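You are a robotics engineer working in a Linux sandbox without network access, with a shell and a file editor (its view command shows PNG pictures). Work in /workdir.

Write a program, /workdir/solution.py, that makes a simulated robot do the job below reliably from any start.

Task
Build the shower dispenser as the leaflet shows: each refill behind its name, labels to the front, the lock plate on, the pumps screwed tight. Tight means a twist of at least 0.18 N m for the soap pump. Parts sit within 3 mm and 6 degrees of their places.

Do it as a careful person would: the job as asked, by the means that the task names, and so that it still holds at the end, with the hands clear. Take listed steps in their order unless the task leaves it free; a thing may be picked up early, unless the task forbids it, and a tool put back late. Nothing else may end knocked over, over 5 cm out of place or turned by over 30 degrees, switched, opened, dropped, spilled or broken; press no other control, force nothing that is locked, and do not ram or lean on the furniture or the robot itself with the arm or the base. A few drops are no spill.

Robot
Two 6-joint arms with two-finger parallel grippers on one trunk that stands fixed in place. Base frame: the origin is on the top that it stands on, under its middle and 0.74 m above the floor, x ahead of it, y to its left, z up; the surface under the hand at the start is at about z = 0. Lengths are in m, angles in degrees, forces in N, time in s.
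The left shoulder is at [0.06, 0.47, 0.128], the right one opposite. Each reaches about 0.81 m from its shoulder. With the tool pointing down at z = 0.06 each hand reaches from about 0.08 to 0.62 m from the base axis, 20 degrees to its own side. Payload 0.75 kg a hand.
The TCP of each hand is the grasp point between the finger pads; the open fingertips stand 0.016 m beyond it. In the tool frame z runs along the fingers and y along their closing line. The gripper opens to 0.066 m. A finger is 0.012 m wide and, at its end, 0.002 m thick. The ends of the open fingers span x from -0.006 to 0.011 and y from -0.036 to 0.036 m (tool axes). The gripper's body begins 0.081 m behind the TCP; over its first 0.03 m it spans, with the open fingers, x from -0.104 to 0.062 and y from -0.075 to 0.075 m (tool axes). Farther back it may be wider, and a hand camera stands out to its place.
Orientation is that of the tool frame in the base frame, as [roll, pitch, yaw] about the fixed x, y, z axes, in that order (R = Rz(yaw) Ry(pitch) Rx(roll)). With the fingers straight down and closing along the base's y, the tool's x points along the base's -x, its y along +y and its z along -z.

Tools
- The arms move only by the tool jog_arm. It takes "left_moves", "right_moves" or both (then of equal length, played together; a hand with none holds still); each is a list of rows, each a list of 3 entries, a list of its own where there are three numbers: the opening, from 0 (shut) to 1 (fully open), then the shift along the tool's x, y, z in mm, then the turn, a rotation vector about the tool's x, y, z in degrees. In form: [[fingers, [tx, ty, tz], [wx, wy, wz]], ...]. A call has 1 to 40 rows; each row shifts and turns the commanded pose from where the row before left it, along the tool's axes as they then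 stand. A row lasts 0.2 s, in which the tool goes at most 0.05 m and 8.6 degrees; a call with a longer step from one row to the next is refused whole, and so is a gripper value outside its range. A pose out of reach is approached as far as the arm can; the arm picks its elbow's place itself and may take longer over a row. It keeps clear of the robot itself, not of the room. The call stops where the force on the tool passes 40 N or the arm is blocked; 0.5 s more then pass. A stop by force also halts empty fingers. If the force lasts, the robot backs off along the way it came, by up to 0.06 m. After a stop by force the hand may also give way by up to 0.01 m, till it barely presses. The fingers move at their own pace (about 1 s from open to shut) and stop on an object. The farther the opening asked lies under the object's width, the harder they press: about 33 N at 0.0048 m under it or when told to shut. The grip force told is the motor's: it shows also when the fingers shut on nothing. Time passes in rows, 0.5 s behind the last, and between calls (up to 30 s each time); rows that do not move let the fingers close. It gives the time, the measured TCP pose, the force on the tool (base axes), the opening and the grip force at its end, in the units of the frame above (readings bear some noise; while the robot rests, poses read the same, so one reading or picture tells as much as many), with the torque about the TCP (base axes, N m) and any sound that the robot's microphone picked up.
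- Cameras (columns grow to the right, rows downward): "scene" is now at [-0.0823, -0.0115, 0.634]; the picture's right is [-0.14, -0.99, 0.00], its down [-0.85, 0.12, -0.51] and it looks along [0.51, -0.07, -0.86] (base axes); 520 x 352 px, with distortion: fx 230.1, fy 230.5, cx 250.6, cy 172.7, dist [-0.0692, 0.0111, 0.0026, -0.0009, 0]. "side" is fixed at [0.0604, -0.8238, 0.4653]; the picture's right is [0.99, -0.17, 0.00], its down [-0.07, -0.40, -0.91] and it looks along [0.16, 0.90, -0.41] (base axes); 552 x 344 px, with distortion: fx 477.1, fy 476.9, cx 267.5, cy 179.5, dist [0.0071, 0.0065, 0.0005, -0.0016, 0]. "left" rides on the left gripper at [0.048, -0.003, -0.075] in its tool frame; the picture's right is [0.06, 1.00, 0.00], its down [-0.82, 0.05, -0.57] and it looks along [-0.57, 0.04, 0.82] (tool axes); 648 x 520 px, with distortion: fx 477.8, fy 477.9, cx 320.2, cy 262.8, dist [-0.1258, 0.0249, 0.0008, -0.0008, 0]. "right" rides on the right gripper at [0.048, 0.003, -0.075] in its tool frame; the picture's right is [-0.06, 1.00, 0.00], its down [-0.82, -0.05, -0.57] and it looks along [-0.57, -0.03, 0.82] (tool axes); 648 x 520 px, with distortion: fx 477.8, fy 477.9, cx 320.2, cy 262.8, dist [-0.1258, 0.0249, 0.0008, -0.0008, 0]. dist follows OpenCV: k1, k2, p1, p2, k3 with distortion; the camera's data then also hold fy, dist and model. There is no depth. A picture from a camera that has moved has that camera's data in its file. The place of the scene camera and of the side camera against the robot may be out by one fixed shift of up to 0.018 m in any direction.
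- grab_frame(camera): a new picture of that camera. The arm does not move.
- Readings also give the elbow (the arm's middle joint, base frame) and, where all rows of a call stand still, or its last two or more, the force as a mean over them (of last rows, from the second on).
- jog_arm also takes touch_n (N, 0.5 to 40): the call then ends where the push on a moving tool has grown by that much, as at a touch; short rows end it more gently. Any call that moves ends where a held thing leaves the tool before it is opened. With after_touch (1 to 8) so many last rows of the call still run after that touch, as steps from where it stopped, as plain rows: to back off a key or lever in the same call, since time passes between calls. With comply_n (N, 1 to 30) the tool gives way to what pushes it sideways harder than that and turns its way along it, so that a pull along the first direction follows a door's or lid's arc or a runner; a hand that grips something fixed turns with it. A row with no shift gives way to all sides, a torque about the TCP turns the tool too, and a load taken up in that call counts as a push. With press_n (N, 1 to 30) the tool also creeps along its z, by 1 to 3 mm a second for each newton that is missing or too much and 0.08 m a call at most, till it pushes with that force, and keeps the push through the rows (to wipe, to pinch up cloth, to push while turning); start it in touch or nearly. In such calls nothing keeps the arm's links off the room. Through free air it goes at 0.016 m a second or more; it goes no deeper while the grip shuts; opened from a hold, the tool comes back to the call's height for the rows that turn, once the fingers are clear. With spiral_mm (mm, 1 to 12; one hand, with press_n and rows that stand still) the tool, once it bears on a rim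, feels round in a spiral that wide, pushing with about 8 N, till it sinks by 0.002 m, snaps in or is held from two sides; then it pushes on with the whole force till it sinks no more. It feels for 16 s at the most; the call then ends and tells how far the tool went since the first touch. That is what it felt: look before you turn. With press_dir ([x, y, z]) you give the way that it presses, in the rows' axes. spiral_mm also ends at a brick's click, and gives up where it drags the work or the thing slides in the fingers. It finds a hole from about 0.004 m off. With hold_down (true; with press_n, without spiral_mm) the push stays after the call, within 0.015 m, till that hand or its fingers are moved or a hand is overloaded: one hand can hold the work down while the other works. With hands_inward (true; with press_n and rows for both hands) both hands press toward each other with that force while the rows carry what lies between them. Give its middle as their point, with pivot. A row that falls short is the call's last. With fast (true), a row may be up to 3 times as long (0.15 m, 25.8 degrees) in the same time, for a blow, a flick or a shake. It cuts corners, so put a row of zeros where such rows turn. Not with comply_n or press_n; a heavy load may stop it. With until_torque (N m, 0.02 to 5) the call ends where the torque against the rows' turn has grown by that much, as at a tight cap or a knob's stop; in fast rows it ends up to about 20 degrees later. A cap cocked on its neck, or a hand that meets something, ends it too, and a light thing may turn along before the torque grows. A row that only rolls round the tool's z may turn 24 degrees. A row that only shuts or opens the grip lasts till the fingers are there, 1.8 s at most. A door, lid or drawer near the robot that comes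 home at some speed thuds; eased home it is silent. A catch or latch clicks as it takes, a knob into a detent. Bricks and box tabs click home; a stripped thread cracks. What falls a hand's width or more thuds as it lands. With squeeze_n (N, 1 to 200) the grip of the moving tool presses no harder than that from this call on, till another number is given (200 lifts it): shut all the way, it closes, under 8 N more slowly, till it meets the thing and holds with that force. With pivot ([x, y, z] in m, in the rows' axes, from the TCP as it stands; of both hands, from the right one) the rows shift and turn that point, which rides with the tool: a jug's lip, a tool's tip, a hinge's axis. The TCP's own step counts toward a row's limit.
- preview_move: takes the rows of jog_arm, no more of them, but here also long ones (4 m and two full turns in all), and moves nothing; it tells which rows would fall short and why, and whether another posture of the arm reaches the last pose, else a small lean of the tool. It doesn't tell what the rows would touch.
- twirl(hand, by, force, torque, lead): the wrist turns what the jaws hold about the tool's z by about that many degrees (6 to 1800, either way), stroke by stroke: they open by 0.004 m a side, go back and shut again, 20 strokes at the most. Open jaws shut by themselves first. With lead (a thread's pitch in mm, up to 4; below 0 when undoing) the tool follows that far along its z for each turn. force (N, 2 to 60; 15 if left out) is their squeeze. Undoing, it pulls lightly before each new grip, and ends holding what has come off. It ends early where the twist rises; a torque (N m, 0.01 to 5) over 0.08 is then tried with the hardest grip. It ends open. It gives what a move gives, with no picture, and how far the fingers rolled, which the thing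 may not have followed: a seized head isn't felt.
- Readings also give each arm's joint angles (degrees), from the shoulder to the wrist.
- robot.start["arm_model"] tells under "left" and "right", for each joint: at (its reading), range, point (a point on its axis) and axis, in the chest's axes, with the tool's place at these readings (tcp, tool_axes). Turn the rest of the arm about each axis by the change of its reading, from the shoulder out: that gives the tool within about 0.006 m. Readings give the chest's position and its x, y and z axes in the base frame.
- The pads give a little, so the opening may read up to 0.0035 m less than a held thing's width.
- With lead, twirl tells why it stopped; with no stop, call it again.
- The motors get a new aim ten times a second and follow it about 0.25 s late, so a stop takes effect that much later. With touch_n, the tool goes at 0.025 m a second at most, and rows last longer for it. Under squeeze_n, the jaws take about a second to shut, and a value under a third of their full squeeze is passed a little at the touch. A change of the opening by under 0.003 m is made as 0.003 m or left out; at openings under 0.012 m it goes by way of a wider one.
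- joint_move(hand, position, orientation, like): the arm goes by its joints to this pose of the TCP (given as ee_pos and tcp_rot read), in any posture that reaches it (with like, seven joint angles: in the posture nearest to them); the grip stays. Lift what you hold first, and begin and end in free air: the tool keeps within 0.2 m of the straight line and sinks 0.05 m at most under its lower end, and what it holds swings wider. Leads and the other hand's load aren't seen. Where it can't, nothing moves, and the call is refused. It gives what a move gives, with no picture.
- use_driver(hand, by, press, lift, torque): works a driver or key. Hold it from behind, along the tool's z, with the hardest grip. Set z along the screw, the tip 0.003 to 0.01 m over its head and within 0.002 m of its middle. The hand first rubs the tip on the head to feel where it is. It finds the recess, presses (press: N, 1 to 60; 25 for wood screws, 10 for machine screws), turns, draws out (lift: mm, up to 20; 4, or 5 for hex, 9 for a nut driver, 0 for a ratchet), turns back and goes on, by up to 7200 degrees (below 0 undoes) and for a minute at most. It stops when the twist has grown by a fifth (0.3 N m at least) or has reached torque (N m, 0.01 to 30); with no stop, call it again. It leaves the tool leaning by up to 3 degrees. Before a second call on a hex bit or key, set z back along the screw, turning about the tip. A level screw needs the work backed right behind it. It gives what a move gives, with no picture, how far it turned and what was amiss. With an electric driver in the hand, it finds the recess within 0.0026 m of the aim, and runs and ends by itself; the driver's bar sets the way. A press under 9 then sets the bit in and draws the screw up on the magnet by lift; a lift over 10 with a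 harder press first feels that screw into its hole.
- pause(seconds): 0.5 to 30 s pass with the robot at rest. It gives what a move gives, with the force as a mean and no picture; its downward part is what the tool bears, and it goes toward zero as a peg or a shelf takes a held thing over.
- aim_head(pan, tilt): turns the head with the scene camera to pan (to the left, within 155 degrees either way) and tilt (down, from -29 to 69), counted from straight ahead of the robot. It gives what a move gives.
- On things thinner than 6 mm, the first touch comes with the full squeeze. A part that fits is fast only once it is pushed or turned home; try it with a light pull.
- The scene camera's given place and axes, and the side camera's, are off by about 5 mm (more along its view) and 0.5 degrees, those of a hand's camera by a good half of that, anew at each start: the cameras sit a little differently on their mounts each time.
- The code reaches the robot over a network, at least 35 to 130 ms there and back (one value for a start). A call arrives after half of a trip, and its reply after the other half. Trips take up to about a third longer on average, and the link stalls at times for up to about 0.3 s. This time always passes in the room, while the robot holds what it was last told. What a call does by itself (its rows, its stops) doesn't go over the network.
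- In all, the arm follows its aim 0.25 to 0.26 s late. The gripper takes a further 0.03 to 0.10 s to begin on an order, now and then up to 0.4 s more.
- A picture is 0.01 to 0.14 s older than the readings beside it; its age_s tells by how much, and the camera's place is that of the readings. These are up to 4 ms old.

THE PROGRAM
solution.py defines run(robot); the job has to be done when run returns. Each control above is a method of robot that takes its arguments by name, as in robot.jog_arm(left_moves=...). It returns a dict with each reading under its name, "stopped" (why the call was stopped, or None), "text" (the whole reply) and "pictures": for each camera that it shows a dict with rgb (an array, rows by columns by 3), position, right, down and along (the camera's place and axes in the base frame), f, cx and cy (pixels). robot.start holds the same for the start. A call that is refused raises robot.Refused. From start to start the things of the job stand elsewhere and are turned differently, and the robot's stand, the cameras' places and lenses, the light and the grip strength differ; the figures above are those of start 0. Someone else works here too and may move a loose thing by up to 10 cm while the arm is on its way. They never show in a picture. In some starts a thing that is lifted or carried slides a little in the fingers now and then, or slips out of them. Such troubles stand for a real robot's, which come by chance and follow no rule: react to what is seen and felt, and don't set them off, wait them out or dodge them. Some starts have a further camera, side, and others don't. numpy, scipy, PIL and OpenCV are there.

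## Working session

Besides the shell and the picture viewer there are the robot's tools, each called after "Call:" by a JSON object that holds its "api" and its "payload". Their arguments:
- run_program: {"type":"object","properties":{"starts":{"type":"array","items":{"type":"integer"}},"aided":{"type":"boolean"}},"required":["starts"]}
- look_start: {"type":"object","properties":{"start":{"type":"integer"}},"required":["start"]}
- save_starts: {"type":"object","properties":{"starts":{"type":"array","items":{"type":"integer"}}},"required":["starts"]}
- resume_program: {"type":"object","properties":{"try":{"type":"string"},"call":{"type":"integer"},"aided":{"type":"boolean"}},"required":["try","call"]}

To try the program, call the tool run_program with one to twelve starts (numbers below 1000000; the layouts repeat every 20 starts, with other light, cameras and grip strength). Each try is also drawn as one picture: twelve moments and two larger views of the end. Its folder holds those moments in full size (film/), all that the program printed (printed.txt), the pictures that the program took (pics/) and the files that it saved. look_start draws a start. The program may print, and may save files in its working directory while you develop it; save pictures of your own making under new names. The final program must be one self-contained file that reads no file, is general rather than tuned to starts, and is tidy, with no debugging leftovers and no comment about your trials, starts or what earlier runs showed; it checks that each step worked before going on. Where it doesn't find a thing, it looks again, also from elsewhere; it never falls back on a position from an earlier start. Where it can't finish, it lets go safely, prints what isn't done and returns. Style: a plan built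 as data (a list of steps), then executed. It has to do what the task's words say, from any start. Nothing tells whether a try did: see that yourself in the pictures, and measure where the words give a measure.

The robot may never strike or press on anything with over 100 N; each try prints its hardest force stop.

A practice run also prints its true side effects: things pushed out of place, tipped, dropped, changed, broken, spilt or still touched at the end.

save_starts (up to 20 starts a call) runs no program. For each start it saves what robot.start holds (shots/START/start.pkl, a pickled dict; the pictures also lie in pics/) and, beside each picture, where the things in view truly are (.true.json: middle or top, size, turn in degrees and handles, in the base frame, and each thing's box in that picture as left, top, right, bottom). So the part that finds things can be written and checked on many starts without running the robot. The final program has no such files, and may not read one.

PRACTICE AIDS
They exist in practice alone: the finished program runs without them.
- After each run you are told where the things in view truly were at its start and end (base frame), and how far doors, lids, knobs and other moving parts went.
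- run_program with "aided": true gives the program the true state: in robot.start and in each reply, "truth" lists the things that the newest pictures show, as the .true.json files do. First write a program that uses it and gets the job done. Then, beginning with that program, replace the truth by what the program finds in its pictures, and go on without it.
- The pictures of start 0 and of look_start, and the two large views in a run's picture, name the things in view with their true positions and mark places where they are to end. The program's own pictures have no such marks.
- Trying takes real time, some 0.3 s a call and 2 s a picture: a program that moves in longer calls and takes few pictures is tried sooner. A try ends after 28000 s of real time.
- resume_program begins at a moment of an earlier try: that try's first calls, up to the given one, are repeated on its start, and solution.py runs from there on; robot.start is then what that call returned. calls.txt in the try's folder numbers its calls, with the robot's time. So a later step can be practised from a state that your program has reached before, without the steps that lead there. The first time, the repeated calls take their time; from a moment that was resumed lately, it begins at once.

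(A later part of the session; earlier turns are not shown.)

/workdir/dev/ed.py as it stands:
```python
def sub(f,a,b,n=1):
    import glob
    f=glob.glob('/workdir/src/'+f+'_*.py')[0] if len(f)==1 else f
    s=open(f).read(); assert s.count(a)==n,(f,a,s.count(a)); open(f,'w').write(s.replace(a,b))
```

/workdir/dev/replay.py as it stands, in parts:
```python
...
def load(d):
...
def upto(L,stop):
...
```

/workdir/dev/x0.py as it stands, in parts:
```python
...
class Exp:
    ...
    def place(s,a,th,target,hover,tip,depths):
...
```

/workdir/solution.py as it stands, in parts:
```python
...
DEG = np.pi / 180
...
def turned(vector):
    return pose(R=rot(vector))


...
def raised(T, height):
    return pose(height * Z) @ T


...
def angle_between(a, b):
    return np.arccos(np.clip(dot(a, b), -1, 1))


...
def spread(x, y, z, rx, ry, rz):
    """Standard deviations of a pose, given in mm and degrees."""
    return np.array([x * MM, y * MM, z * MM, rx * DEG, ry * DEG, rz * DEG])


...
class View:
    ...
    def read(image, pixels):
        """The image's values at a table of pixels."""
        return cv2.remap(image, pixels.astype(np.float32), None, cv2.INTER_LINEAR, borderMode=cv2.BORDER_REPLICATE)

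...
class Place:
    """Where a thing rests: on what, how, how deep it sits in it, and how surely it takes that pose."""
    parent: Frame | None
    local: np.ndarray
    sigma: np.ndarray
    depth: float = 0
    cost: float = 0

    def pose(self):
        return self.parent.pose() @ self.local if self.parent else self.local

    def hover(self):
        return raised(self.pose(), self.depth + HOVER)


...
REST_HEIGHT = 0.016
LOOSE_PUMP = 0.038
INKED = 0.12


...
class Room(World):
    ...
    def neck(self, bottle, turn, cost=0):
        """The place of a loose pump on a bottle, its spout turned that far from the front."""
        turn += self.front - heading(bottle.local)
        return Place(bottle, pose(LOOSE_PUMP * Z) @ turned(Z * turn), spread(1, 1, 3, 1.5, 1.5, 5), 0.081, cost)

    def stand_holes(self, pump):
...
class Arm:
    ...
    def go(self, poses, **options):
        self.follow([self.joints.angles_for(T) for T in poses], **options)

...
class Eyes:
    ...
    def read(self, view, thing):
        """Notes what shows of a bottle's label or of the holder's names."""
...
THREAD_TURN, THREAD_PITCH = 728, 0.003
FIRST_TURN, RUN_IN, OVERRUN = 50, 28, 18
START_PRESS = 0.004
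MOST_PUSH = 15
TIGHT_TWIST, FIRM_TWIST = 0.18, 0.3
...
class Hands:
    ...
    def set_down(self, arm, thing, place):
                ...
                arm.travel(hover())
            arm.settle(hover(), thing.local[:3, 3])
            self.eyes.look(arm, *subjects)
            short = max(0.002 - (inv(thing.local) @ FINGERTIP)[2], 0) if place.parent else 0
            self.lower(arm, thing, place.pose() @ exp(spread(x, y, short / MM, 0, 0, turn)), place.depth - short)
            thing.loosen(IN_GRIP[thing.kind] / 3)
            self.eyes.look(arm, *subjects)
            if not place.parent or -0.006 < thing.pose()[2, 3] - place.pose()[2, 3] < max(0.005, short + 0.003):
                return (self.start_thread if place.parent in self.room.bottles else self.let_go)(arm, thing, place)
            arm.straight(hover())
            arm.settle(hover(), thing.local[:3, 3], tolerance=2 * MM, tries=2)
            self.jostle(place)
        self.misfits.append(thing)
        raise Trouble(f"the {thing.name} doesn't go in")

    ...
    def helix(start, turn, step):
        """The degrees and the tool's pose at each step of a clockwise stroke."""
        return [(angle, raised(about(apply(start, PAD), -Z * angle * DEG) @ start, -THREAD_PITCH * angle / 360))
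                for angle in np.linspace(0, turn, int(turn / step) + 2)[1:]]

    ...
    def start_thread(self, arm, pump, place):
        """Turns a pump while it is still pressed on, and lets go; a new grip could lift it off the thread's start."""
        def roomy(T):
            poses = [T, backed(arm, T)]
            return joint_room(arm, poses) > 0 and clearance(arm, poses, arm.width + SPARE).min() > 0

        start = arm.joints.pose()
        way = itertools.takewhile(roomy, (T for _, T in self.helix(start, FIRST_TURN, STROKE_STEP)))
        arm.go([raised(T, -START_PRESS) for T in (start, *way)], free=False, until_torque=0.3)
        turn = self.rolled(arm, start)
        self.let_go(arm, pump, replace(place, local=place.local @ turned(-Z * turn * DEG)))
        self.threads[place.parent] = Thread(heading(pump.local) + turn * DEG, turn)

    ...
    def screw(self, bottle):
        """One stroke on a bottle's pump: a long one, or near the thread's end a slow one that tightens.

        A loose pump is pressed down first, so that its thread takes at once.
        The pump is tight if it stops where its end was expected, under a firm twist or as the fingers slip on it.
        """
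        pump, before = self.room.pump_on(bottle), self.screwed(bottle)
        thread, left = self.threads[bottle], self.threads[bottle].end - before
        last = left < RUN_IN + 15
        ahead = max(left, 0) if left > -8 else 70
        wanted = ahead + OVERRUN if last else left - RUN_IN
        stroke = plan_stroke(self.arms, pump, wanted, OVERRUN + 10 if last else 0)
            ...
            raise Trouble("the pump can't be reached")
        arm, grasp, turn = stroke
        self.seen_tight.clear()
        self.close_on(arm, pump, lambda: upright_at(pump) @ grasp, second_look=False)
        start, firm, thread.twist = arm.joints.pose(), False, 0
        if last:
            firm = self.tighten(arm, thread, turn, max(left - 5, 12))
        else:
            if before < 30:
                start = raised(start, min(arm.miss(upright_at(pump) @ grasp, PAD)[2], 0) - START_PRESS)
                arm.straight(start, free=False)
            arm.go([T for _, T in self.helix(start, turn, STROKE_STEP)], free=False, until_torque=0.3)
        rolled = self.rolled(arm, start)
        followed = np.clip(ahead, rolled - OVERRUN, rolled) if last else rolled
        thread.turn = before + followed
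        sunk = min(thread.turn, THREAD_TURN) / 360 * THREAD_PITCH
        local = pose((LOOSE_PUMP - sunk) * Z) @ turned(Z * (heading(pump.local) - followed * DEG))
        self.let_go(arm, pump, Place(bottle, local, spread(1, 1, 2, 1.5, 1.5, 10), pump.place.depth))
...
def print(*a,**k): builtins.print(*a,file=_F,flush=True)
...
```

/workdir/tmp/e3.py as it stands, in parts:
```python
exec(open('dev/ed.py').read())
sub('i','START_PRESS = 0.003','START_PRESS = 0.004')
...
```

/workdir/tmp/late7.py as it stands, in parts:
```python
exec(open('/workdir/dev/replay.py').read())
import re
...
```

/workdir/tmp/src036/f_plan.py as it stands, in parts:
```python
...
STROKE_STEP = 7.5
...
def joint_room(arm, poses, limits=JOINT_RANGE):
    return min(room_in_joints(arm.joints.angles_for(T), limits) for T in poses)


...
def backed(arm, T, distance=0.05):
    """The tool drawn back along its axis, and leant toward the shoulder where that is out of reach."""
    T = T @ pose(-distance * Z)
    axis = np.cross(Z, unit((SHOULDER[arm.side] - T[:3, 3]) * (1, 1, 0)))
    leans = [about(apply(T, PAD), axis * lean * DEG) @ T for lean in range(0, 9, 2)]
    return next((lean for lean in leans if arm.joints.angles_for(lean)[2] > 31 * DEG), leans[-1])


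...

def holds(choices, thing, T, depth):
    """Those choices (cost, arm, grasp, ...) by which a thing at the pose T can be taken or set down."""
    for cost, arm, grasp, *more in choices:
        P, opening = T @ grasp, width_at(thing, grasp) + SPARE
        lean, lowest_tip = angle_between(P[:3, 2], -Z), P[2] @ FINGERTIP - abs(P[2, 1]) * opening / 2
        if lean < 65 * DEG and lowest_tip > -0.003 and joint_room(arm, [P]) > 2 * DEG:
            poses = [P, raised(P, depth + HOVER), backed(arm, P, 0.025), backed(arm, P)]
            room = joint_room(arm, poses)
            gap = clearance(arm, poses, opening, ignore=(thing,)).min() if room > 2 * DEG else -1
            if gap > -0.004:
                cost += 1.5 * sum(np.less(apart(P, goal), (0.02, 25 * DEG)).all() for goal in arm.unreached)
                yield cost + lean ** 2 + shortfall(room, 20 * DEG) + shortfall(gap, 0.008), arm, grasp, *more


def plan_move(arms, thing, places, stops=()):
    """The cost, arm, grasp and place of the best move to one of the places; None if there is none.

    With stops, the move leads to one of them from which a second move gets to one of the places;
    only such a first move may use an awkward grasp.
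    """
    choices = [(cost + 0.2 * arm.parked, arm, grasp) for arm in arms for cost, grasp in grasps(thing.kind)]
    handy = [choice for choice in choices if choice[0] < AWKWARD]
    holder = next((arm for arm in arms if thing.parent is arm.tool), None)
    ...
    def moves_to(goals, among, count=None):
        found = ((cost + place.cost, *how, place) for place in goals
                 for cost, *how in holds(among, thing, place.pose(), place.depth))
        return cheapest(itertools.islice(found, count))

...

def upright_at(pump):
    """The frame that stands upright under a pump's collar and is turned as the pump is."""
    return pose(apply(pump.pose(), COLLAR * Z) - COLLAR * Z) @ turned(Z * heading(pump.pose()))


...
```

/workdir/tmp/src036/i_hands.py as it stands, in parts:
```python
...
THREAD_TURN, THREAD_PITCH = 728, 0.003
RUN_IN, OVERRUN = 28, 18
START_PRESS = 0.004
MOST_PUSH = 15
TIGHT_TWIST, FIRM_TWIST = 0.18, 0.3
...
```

```bash
cd /workdir && export OMP_NUM_THREADS=1 && python - <<'E'
exec(open('dev/ed.py').read())
sub('d','''    cost: float = 0

    def pose''','''    cost: float = 0
    turn: float = 0  # the degrees by which the thing is turned clockwise once it is in

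    def pose''')
sub('e','''LOOSE_PUMP = 0.038
''','''LOOSE_PUMP = 0.038
FIRST_TURN = 30
''')
sub('e','''        return Place(bottle, pose(LOOSE_PUMP * Z) @ turned(Z * turn), spread(1, 1, 3, 1.5, 1.5, 5), 0.081, cost)
''','''        local = pose(LOOSE_PUMP * Z) @ turned(Z * turn)
        return Place(bottle, local, spread(1, 1, 3, 1.5, 1.5, 5), 0.081, cost, FIRST_TURN)
''')
sub('f','''def holds(choices, thing, T, depth):
    """Those choices (cost, arm, grasp, ...) by which a thing at the pose T can be taken or set down."""
''','''def holds(choices, thing, T, depth, turn=0):
    """Those choices (cost, arm, grasp, ...) by which a thing at the pose T can be taken or set down.

    A choice costs more if the arm can't turn the thing on from there by so many degrees.
    """
''')
sub('f','''            if gap > -0.004:
''','''            if gap > -0.004:
                cost += turn and joint_room(arm, [backed(arm, T @ turned(-Z * turn * DEG) @ grasp)]) < 2 * DEG
''')
sub('f','holds(among, thing, place.pose(), place.depth))','holds(among, thing, place.pose(), place.depth, place.turn))')
sub('i','FIRST_TURN, RUN_IN, OVERRUN = 50, 28, 18\nSTART_PRESS = 0.004\n','RUN_IN, OVERRUN = 28, 18\nSET_PRESS, START_PRESS = 0.009, 0.004\n')
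sub('i','if place.parent in self.room.bottles else','if place.turn else')
sub('i','self.helix(start, FIRST_TURN, STROKE_STEP)))','self.helix(start, place.turn, 4)))')
sub('i','arm.go([raised(T, -START_PRESS) for T in (start, *way)], free=False, until_torque=0.3)','arm.go([raised(T, -SET_PRESS) for T in (start, start, *way)], free=False)')
sub('i','            if before < 30:\n','            if before < FIRST_TURN / 2:\n')
sub('i','A loose pump is pressed down first, so that its thread takes at once.','A pump that is still loose is pressed down first, so that its thread takes.')
E
python dev/build.py dbg spy && cp solution.py dev/old/038.py && python -c "import ast;ast.parse(open('/workdir/solution.py').read())" && cat > tmp/ft2.py <<'E'
# replays a run with its own code up to each pump pick, and plans that move with the new planner too
import os,sys
os.environ['LIB']='037'
exec(open('/workdir/dev/replay.py').read())
src=open('/workdir/src/f_plan.py').read()
new=dict(globals()); exec(src[src.index('def holds('):src.index('def upright_at')],new)
_pm=plan_move
def plan_move(arms,thing,places,stops=()):
    o=_pm(arms,thing,places,stops)
    if thing.kind=='pump' and places and not stops:
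        for p in places: p.turn=30
        n=new['plan_move'](arms,thing,places)
        def d(m): 
            if not m: return 'none'
            T=m[3].pose(); return '%.2f %s lean %.0f c%d turnroom %.0f'%(m[0],m[1].side[0],angle_between((T@m[2])[:3,2],-Z)/DEG,m[3].cost,joint_room(m[1],[backed(m[1],T@turned(-Z*30*DEG)@m[2])])/DEG)
        if d(o)!=d(n) or not o or o[0]>2: print('  ',places[0].parent.name[:4],d(o),'->',d(n),flush=True)
    return o
for d in sys.argv[1:]:
    print(d); upto(load(d),1e9)
E
(python tmp/ft2.py 037_start328 037_start324 > tmp/o1 2>&1 & python tmp/ft2.py 037_start315 037_start327 > tmp/o2 2>&1; wait); cat tmp/o1 tmp/o2 | grep -v '^The' | cut -c1-150
```

```text
037_start328
   sham 3.04 r lean 60 c0 turnroom -14 -> 4.04 r lean 60 c0 turnroom -14
   sham 4.07 l lean 60 c0 turnroom -16 -> 5.07 l lean 60 c0 turnroom -16
   sham 3.44 r lean 60 c0 turnroom -14 -> 4.44 r lean 60 c0 turnroom -14
   sham 2.85 r lean 60 c0 turnroom -14 -> 3.85 r lean 60 c0 turnroom -14
   sham 2.33 r lean 60 c0 turnroom -14 -> 2.63 l lean 60 c0 turnroom 35
   sham 3.21 r lean 60 c0 turnroom -14 -> 4.21 r lean 60 c0 turnroom -14
   cond 1.37 r lean 40 c0 turnroom -14 -> 1.38 r lean 30 c0 turnroom 12
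037_start324
put the body wash behind its name: the holder has been moved
   sham 8.35 r lean 60 c5 turnroom 7 -> 8.35 r lean 60 c5 turnroom 7
   sham 9.86 r lean 60 c5 turnroom 7 -> 9.86 r lean 60 c5 turnroom 7
   sham 7.38 l lean 60 c5 turnroom 36 -> 7.38 l lean 60 c5 turnroom 36
   sham 8.15 r lean 60 c5 turnroom 8 -> 8.15 r lean 60 c5 turnroom 8
   sham 7.77 r lean 60 c5 turnroom 8 -> 7.77 r lean 60 c5 turnroom 8
   sham 3.06 l lean 60 c0 turnroom 4 -> 3.06 l lean 60 c0 turnroom 4
   cond 1.94 r lean 50 c0 turnroom -14 -> 2.94 r lean 50 c0 turnroom -14
   cond 2.73 r lean 50 c0 turnroom -14 -> 3.73 r lean 50 c0 turnroom -14
037_start315
   body 2.25 r lean 50 c0 turnroom -14 -> 3.25 r lean 50 c0 turnroom -14
   body 2.43 r lean 50 c0 turnroom 35 -> 2.43 r lean 50 c0 turnroom 35
   cond 3.07 r lean 50 c0 turnroom 12 -> 3.07 r lean 50 c0 turnroom 12
   sham 2.46 r lean 50 c0 turnroom 8 -> 2.46 r lean 50 c0 turnroom 8
037_start327
   body 1.06 r lean 30 c0 turnroom 1 -> 1.14 r lean 40 c0 turnroom 16
set a pump on the conditioner: the pump doesn't go in
   cond none -> none
```

Call:
{"api": "run_program", "payload": {"starts": [332,335,337,338,344,347,348,341,345,349,350,346], "aided": true}}

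```text
start 332: the program ran to its end; ended at 908 s after 539 calls; force stops 0; side effects: none; picture: runs/038_start332/film.png
truly, at the start (base frame, m): dispenser holder middle [0.365, -0.058, 0.07], turned -94.0 degrees; shampoo refill middle [0.357, 0.206, 0.06], turned 34.0 degrees; conditioner refill middle [0.3, 0.33, 0.06], turned -115.0 degrees; body wash refill middle [0.267, 0.224, 0.06], turned 98.0 degrees; lock plate middle [0.188, -0.039, 0.019], turned -66.0 degrees; soap pump middle [0.273, -0.298, 0.07], turned -8.0 degrees; soap pump middle [0.337, -0.307, 0.07], turned -8.0 degrees; soap pump middle [0.403, -0.317, 0.07], turned -8.0 degrees; pump stand middle [0.339, -0.299, 0.037], turned -98.0 degrees; plate rest middle [0.188, -0.039, 0.008], turned -66.0 degrees; leaflet middle [0.646, -0.023, 0.133], turned -87.0 degrees
truly, at the end (base frame, m): dispenser holder middle [0.365, -0.059, 0.07], turned -94.0 degrees; shampoo refill middle [0.37, 0.021, 0.074], turned -95.0 degrees; conditioner refill middle [0.365, -0.059, 0.074], turned -96.0 degrees; body wash refill middle [0.36, -0.138, 0.074], turned -95.0 degrees; lock plate middle [0.365, -0.059, 0.117], turned 87.0 degrees; soap pump middle [0.353, -0.138, 0.104], turned -94.0 degrees; soap pump middle [0.359, -0.058, 0.104], turned -93.0 degrees; soap pump middle [0.364, 0.021, 0.104], turned -93.0 degrees; pump stand middle [0.337, -0.3, 0.037], turned -98.0 degrees
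The dispenser is built. END calls 540 cpu 166

start 335: the program ran to its end; ended at 975 s after 558 calls; force stops 0; side effects: none; picture: runs/038_start335/film.png
truly, at the start (base frame, m): dispenser holder middle [0.289, 0.044, 0.07], turned 87.0 degrees; shampoo refill middle [0.333, 0.27, 0.06], turned -84.0 degrees; conditioner refill middle [0.325, 0.349, 0.06], turned -22.0 degrees; body wash refill middle [0.134, 0.232, 0.06], turned -66.0 degrees; lock plate middle [0.159, -0.037, 0.019], turned -105.0 degrees; soap pump middle [0.165, -0.291, 0.07], turned 17.0 degrees; soap pump middle [0.227, -0.272, 0.07], turned 17.0 degrees; soap pump middle [0.354, -0.354, 0.013], turned 144.0 degrees; leaflet middle [0.551, 0.099, 0.133], turned -96.0 degrees; pump stand middle [0.225, -0.264, 0.037], turned -73.0 degrees; plate rest middle [0.159, -0.037, 0.008], turned -105.0 degrees
truly, at the end (base frame, m): dispenser holder middle [0.289, 0.044, 0.07], turned 87.0 degrees; shampoo refill middle [0.285, -0.036, 0.074], turned 86.0 degrees; conditioner refill middle [0.289, 0.044, 0.074], turned 85.0 degrees; body wash refill middle [0.293, 0.124, 0.074], turned 86.0 degrees; lock plate middle [0.289, 0.044, 0.117], turned -93.0 degrees; soap pump middle [0.3, 0.123, 0.104], turned 87.0 degrees; soap pump middle [0.295, 0.041, 0.104], turned 70.0 degrees; soap pump middle [0.292, -0.037, 0.104], turned 88.0 degrees; pump stand middle [0.225, -0.265, 0.037], turned -73.0 degrees; leaflet middle [0.551, 0.099, 0.133], turned -96.0 degrees
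The dispenser is built. END calls 559 cpu 181

start 337: the program ran to its end; ended at 883 s after 521 calls; force stops 0; side effects: none; picture: runs/038_start337/film.png
truly, at the start (base frame, m): dispenser holder middle [0.299, -0.07, 0.07], turned 92.0 degrees; shampoo refill middle [0.412, 0.08, 0.06], turned -82.0 degrees; conditioner refill middle [0.438, 0.279, 0.06], turned 4.0 degrees; body wash refill middle [0.227, 0.145, 0.06], turned 127.0 degrees; lock plate middle [0.168, -0.086, 0.019], turned -100.0 degrees; soap pump middle [0.187, -0.344, 0.07], turned -18.0 degrees; soap pump middle [0.248, -0.364, 0.07], turned -18.0 degrees; soap pump middle [0.311, -0.384, 0.07], turned -18.0 degrees; pump stand middle [0.251, -0.356, 0.037], turned -108.0 degrees; leaflet middle [0.544, -0.192, 0.133], turned -82.0 degrees; plate rest middle [0.168, -0.086, 0.008], turned -100.0 degrees
truly, at the end (base frame, m): dispenser holder middle [0.299, -0.07, 0.07], turned 92.0 degrees; shampoo refill middle [0.302, -0.149, 0.074], turned 91.0 degrees; conditioner refill middle [0.299, -0.07, 0.074], turned 90.0 degrees; body wash refill middle [0.296, 0.01, 0.074], turned 90.0 degrees; lock plate middle [0.299, -0.07, 0.117], turned 92.0 degrees; soap pump middle [0.303, 0.011, 0.104], turned 93.0 degrees; soap pump middle [0.309, -0.149, 0.104], turned 93.0 degrees; soap pump middle [0.306, -0.069, 0.104], turned 93.0 degrees; pump stand middle [0.249, -0.358, 0.037], turned -108.0 degrees; leaflet middle [0.544, -0.192, 0.133], turned -82.0 degrees; plate rest middle [0.168, -0.086, 0.008], turned -100.0 degrees
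The dispenser is built. END calls 522 cpu 160

start 338: the program ran to its end; ended at 935 s after 567 calls; force stops 0; side effects: none; picture: runs/038_start338/film.png
truly, at the start (base frame, m): dispenser holder middle [0.328, -0.028, 0.07], turned -68.0 degrees; shampoo refill middle [0.387, 0.24, 0.06], turned 124.0 degrees; conditioner refill middle [0.213, 0.327, 0.06], turned -110.0 degrees; body wash refill middle [0.185, 0.188, 0.06], turned -15.0 degrees; lock plate middle [0.156, -0.048, 0.019], turned -73.0 degrees; soap pump middle [0.23, -0.312, 0.07], turned 18.0 degrees; soap pump middle [0.291, -0.293, 0.07], turned 18.0 degrees; soap pump middle [0.354, -0.273, 0.07], turned 18.0 degrees; pump stand middle [0.29, -0.285, 0.037], turned -72.0 degrees; leaflet middle [0.569, 0.042, 0.133], turned -93.0 degrees; plate rest middle [0.156, -0.048, 0.008], turned -73.0 degrees
truly, at the end (base frame, m): dispenser holder middle [0.328, -0.028, 0.07], turned -68.0 degrees; shampoo refill middle [0.298, 0.047, 0.074], turned -70.0 degrees; conditioner refill middle [0.328, -0.028, 0.074], turned -69.0 degrees; body wash refill middle [0.358, -0.102, 0.074], turned -70.0 degrees; lock plate middle [0.328, -0.027, 0.117], turned -68.0 degrees; soap pump middle [0.321, -0.028, 0.104], turned -85.0 degrees; soap pump middle [0.352, -0.104, 0.104], turned -67.0 degrees; soap pump middle [0.291, 0.044, 0.104], turned -68.0 degrees; pump stand middle [0.289, -0.286, 0.037], turned -72.0 degrees
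The dispenser is built. END calls 568 cpu 167

start 344: the program ran to its end; ended at 971 s after 584 calls; force stops 0; side effects: none; picture: runs/038_start344/film.png
truly, at the start (base frame, m): dispenser holder middle [0.379, -0.006, 0.07], turned -104.0 degrees; shampoo refill middle [0.45, 0.247, 0.06], turned -105.0 degrees; conditioner refill middle [0.432, 0.339, 0.06], turned -106.0 degrees; body wash refill middle [0.242, 0.259, 0.06], turned 20.0 degrees; lock plate middle [0.194, 0.021, 0.019], turned -97.0 degrees; soap pump middle [0.246, -0.251, 0.07], turned -14.0 degrees; soap pump middle [0.309, -0.266, 0.07], turned -14.0 degrees; soap pump middle [0.373, -0.282, 0.07], turned -14.0 degrees; pump stand middle [0.311, -0.259, 0.037], turned -104.0 degrees; plate rest middle [0.194, 0.021, 0.008], turned -97.0 degrees; leaflet middle [0.613, 0.157, 0.133], turned -86.0 degrees
truly, at the end (base frame, m): dispenser holder middle [0.379, -0.006, 0.07], turned -104.0 degrees; shampoo refill middle [0.398, 0.072, 0.074], turned -105.0 degrees; conditioner refill middle [0.379, -0.005, 0.074], turned -105.0 degrees; body wash refill middle [0.359, -0.083, 0.074], turned -106.0 degrees; lock plate middle [0.379, -0.006, 0.117], turned 76.0 degrees; soap pump middle [0.353, -0.081, 0.104], turned -105.0 degrees; soap pump middle [0.372, -0.004, 0.104], turned -103.0 degrees; soap pump middle [0.392, 0.074, 0.104], turned -104.0 degrees; pump stand middle [0.31, -0.259, 0.037], turned -104.0 degrees; leaflet middle [0.613, 0.157, 0.133], turned -86.0 degrees
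The dispenser is built. END calls 585 cpu 176

start 347: the program ran to its end; ended at 889 s after 532 calls; force stops 0; side effects: none; picture: runs/038_start347/film.png
truly, at the start (base frame, m): dispenser holder middle [0.363, 0.008, 0.07], turned 103.0 degrees; shampoo refill middle [0.468, 0.231, 0.06], turned 163.0 degrees; conditioner refill middle [0.355, 0.342, 0.06], turned -75.0 degrees; body wash refill middle [0.236, 0.242, 0.06], turned -117.0 degrees; lock plate middle [0.23, -0.005, 0.019], turned -85.0 degrees; soap pump middle [0.299, -0.301, 0.07], turned 0.0 degrees; soap pump middle [0.363, -0.301, 0.07], turned 0.0 degrees; soap pump middle [0.43, -0.302, 0.07], turned 0.0 degrees; pump stand middle [0.364, -0.293, 0.037], turned -90.0 degrees; plate rest middle [0.23, -0.005, 0.008], turned -85.0 degrees; leaflet middle [0.625, -0.045, 0.133], turned -88.0 degrees
truly, at the end (base frame, m): dispenser holder middle [0.363, 0.008, 0.07], turned 103.0 degrees; shampoo refill middle [0.381, -0.07, 0.074], turned 102.0 degrees; conditioner refill middle [0.363, 0.008, 0.074], turned 101.0 degrees; body wash refill middle [0.345, 0.086, 0.074], turned 101.0 degrees; lock plate middle [0.363, 0.008, 0.117], turned -77.0 degrees; soap pump middle [0.352, 0.087, 0.104], turned 103.0 degrees; soap pump middle [0.37, 0.009, 0.104], turned 103.0 degrees; soap pump middle [0.388, -0.069, 0.104], turned 103.0 degrees; pump stand middle [0.364, -0.294, 0.037], turned -90.0 degrees
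The dispenser is built. END calls 533 cpu 147

start 348: the program ran to its end; ended at 1104 s after 653 calls; force stops 0; side effects: none; picture: runs/038_start348/film.png
truly, at the start (base frame, m): dispenser holder middle [0.374, 0.03, 0.07], turned -95.0 degrees; shampoo refill middle [0.381, 0.25, 0.06], turned -89.0 degrees; conditioner refill middle [0.386, 0.406, 0.06], turned -32.0 degrees; body wash refill middle [0.296, 0.297, 0.06], turned 154.0 degrees; lock plate middle [0.215, 0.103, 0.019], turned -76.0 degrees; soap pump middle [0.323, -0.236, 0.07], turned -3.0 degrees; soap pump middle [0.387, -0.239, 0.07], turned -3.0 degrees; soap pump middle [0.453, -0.243, 0.07], turned -3.0 degrees; pump stand middle [0.388, -0.231, 0.037], turned -93.0 degrees; leaflet middle [0.599, 0.159, 0.133], turned -80.0 degrees; plate rest middle [0.215, 0.103, 0.008], turned -76.0 degrees
truly, at the end (base frame, m): dispenser holder middle [0.374, 0.03, 0.07], turned -95.0 degrees; shampoo refill middle [0.38, 0.11, 0.074], turned -95.0 degrees; conditioner refill middle [0.374, 0.03, 0.074], turned -96.0 degrees; body wash refill middle [0.367, -0.05, 0.074], turned -97.0 degrees; lock plate middle [0.374, 0.03, 0.117], turned 85.0 degrees; soap pump middle [0.374, 0.112, 0.104], turned -111.0 degrees; soap pump middle [0.36, -0.049, 0.104], turned -95.0 degrees; soap pump middle [0.367, 0.031, 0.104], turned -95.0 degrees; pump stand middle [0.387, -0.232, 0.037], turned -93.0 degrees; leaflet middle [0.599, 0.159, 0.133], turned -80.0 degrees; plate rest middle [0.214, 0.103, 0.008], turned -76.0 degrees
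The dispenser is built. END calls 654 cpu 179

start 341: the program ran to its end; ended at 957 s after 584 calls; force stops 0; side effects: none; picture: runs/038_start341/film.png
truly, at the start (base frame, m): dispenser holder middle [0.397, -0.069, 0.07], turned 105.0 degrees; shampoo refill middle [0.389, 0.162, 0.06], turned -103.0 degrees; conditioner refill middle [0.324, 0.255, 0.06], turned -127.0 degrees; body wash refill middle [0.208, 0.122, 0.06], turned -76.0 degrees; lock plate middle [0.24, -0.097, 0.019], turned -82.0 degrees; soap pump middle [0.172, -0.327, 0.07], turned -11.0 degrees; soap pump middle [0.235, -0.339, 0.07], turned -11.0 degrees; soap pump middle [0.3, -0.351, 0.07], turned -11.0 degrees; pump stand middle [0.237, -0.331, 0.037], turned -101.0 degrees; plate rest middle [0.24, -0.097, 0.008], turned -82.0 degrees; leaflet middle [0.638, 0.036, 0.133], turned -95.0 degrees
truly, at the end (base frame, m): dispenser holder middle [0.397, -0.069, 0.07], turned 105.0 degrees; shampoo refill middle [0.418, -0.146, 0.074], turned 103.0 degrees; conditioner refill middle [0.397, -0.069, 0.074], turned 103.0 degrees; body wash refill middle [0.376, 0.008, 0.074], turned 105.0 degrees; lock plate middle [0.397, -0.07, 0.117], turned -75.0 degrees; soap pump middle [0.424, -0.145, 0.104], turned 104.0 degrees; soap pump middle [0.403, -0.068, 0.104], turned 103.0 degrees; soap pump middle [0.382, 0.01, 0.104], turned 108.0 degrees; pump stand middle [0.237, -0.333, 0.037], turned -102.0 degrees; plate rest middle [0.24, -0.097, 0.008], turned -82.0 degrees
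The dispenser is built. END calls 585 cpu 180

start 345: the program ran to its end; ended at 1047 s after 583 calls; force stops 0; side effects: none; picture: runs/038_start345/film.png
truly, at the start (base frame, m): dispenser holder middle [0.24, 0.003, 0.07], turned 72.0 degrees; shampoo refill middle [0.216, 0.25, 0.06], turned 0.0 degrees; conditioner refill middle [0.215, 0.331, 0.06], turned -75.0 degrees; body wash refill middle [0.014, 0.17, 0.06], turned -100.0 degrees; lock plate middle [0.101, 0.018, 0.019], turned -93.0 degrees; soap pump middle [0.08, -0.233, 0.07], turned 6.0 degrees; soap pump middle [0.143, -0.226, 0.07], turned 6.0 degrees; soap pump middle [0.209, -0.219, 0.07], turned 6.0 degrees; leaflet middle [0.467, 0.048, 0.133], turned -93.0 degrees; pump stand middle [0.143, -0.218, 0.037], turned -84.0 degrees; plate rest middle [0.101, 0.018, 0.008], turned -93.0 degrees
truly, at the end (base frame, m): dispenser holder middle [0.24, 0.003, 0.07], turned 72.0 degrees; shampoo refill middle [0.215, -0.073, 0.074], turned 70.0 degrees; conditioner refill middle [0.24, 0.003, 0.074], turned 70.0 degrees; body wash refill middle [0.266, 0.079, 0.074], turned 70.0 degrees; lock plate middle [0.24, 0.003, 0.117], turned -108.0 degrees; soap pump middle [0.272, 0.077, 0.104], turned 72.0 degrees; soap pump middle [0.247, 0.001, 0.104], turned 71.0 degrees; soap pump middle [0.221, -0.075, 0.104], turned 72.0 degrees; pump stand middle [0.143, -0.219, 0.037], turned -83.0 degrees; leaflet middle [0.467, 0.048, 0.133], turned -93.0 degrees
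The dispenser is built. END calls 584 cpu 183

start 349: the program ran to its end; ended at 952 s after 587 calls; force stops 0; side effects: none; picture: runs/038_start349/film.png
truly, at the start (base frame, m): dispenser holder middle [0.32, 0.032, 0.07], turned 83.0 degrees; shampoo refill middle [0.406, 0.222, 0.06], turned 94.0 degrees; conditioner refill middle [0.354, 0.33, 0.06], turned -119.0 degrees; body wash refill middle [0.296, 0.237, 0.06], turned -70.0 degrees; lock plate middle [0.14, 0.061, 0.019], turned -79.0 degrees; soap pump middle [0.158, -0.247, 0.07], turned 2.0 degrees; soap pump middle [0.222, -0.245, 0.07], turned 2.0 degrees; soap pump middle [0.288, -0.243, 0.07], turned 2.0 degrees; pump stand middle [0.222, -0.237, 0.037], turned -88.0 degrees; plate rest middle [0.14, 0.061, 0.008], turned -79.0 degrees; leaflet middle [0.59, 0.115, 0.133], turned -85.0 degrees
truly, at the end (base frame, m): dispenser holder middle [0.32, 0.032, 0.07], turned 83.0 degrees; shampoo refill middle [0.311, -0.047, 0.074], turned 82.0 degrees; conditioner refill middle [0.32, 0.032, 0.074], turned 82.0 degrees; body wash refill middle [0.329, 0.111, 0.074], turned 83.0 degrees; lock plate middle [0.32, 0.031, 0.117], turned -96.0 degrees; soap pump middle [0.336, 0.11, 0.104], turned 83.0 degrees; soap pump middle [0.318, -0.048, 0.104], turned 83.0 degrees; soap pump middle [0.327, 0.031, 0.104], turned 83.0 degrees; pump stand middle [0.222, -0.239, 0.037], turned -88.0 degrees; leaflet middle [0.59, 0.115, 0.133], turned -85.0 degrees
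The dispenser is built. END calls 588 cpu 173

start 350: the program ran to its end; ended at 973 s after 568 calls; force stops 0; side effects: none; picture: runs/038_start350/film.png
truly, at the start (base frame, m): dispenser holder middle [0.327, -0.021, 0.07], turned -109.0 degrees; shampoo refill middle [0.368, 0.225, 0.06], turned -108.0 degrees; conditioner refill middle [0.233, 0.294, 0.06], turned 41.0 degrees; body wash refill middle [0.287, 0.192, 0.06], turned -88.0 degrees; lock plate middle [0.158, -0.001, 0.019], turned -84.0 degrees; soap pump middle [0.267, -0.307, 0.07], turned 27.0 degrees; soap pump middle [0.324, -0.278, 0.07], turned 27.0 degrees; soap pump middle [0.383, -0.248, 0.07], turned 27.0 degrees; pump stand middle [0.321, -0.27, 0.037], turned -63.0 degrees; plate rest middle [0.158, -0.001, 0.008], turned -84.0 degrees; leaflet middle [0.591, -0.025, 0.133], turned -83.0 degrees
truly, at the end (base frame, m): dispenser holder middle [0.327, -0.021, 0.07], turned -109.0 degrees; shampoo refill middle [0.354, 0.054, 0.074], turned -111.0 degrees; conditioner refill middle [0.327, -0.021, 0.074], turned -111.0 degrees; body wash refill middle [0.301, -0.097, 0.074], turned -111.0 degrees; lock plate middle [0.327, -0.022, 0.117], turned 71.0 degrees; soap pump middle [0.347, 0.056, 0.104], turned -109.0 degrees; soap pump middle [0.321, -0.019, 0.104], turned -110.0 degrees; soap pump middle [0.294, -0.095, 0.104], turned -109.0 degrees; pump stand middle [0.32, -0.271, 0.037], turned -63.0 degrees
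The dispenser is built. END calls 569 cpu 177

start 346: the program ran to its end; ended at 1092 s after 560 calls; force stops 0; side effects: none; picture: runs/038_start346/film.png
truly, at the start (base frame, m): dispenser holder middle [0.351, -0.079, 0.07], turned -96.0 degrees; shampoo refill middle [0.407, 0.166, 0.06], turned 2.0 degrees; conditioner refill middle [0.371, 0.271, 0.06], turned -75.0 degrees; body wash refill middle [0.27, 0.185, 0.06], turned -120.0 degrees; lock plate middle [0.234, -0.015, 0.019], turned -83.0 degrees; soap pump middle [0.281, -0.345, 0.07], turned 5.0 degrees; soap pump middle [0.345, -0.339, 0.07], turned 5.0 degrees; soap pump middle [0.411, -0.333, 0.07], turned 5.0 degrees; pump stand middle [0.345, -0.331, 0.037], turned -85.0 degrees; plate rest middle [0.234, -0.015, 0.008], turned -83.0 degrees; leaflet middle [0.622, -0.108, 0.133], turned -94.0 degrees
truly, at the end (base frame, m): dispenser holder middle [0.351, -0.079, 0.07], turned -96.0 degrees; shampoo refill middle [0.359, 0.001, 0.074], turned -98.0 degrees; conditioner refill middle [0.351, -0.079, 0.074], turned -98.0 degrees; body wash refill middle [0.342, -0.158, 0.074], turned -97.0 degrees; lock plate middle [0.351, -0.078, 0.117], turned -96.0 degrees; soap pump middle [0.344, -0.078, 0.104], turned -96.0 degrees; soap pump middle [0.335, -0.158, 0.104], turned -96.0 degrees; soap pump middle [0.352, 0.002, 0.104], turned -96.0 degrees; pump stand middle [0.343, -0.332, 0.037], turned -85.0 degrees; leaflet middle [0.622, -0.108, 0.133], turned -94.0 degrees
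The dispenser is built. END calls 561 cpu 303
```

```bash
cd /workdir; ls; ls tmp | head -80; wc -l src/*
```

```text
dev
pics
runs
shots
solution.py
src
start0
tmp
a.png
a.txt
b.png
b.txt
bfit.pkl
bfit.py
cases.pkl
cases2.pkl
catch.pkl
d120.png
d121.png
d122.png
d123.png
d124.png
d125.png
d126.png
d127.png
d128.png
d129.png
d130.png
d131.png
d132.png
d133.png
d134.png
d135.png
d136.png
d137.png
d138.png
d139.png
e.py
e1.py
e2.py
e3.py
e4.py
e5.py
e6.py
e7.py
ft.py
ft2.py
gather.py
j.py
k.py
l10.py
l10b.py
land.py
land2.py
late.py
late.txt
late2.py
late3.py
late4.py
late5.py
late6.py
late7.py
late8.py
late9.py
leaf.py
m.png
m1.png
m2.png
mont.py
o1
o2
o3
pev.py
pfit.pkl
pfit.py
plfit.pkl
plfit.py
q1.py
q2.py
q3.py
q4.py
q5.py
r17.py
r225.py
r225b.py
routes
rt1.py
rt2.py
   168 src/a_base.py
   295 src/b_shapes.py
   272 src/c_vision.py
   213 src/d_world.py
   184 src/e_room.py
   266 src/f_plan.py
   173 src/g_arm.py
   307 src/h_eyes.py
   302 src/i_hands.py
   197 src/j_job.py
  2377 total
```

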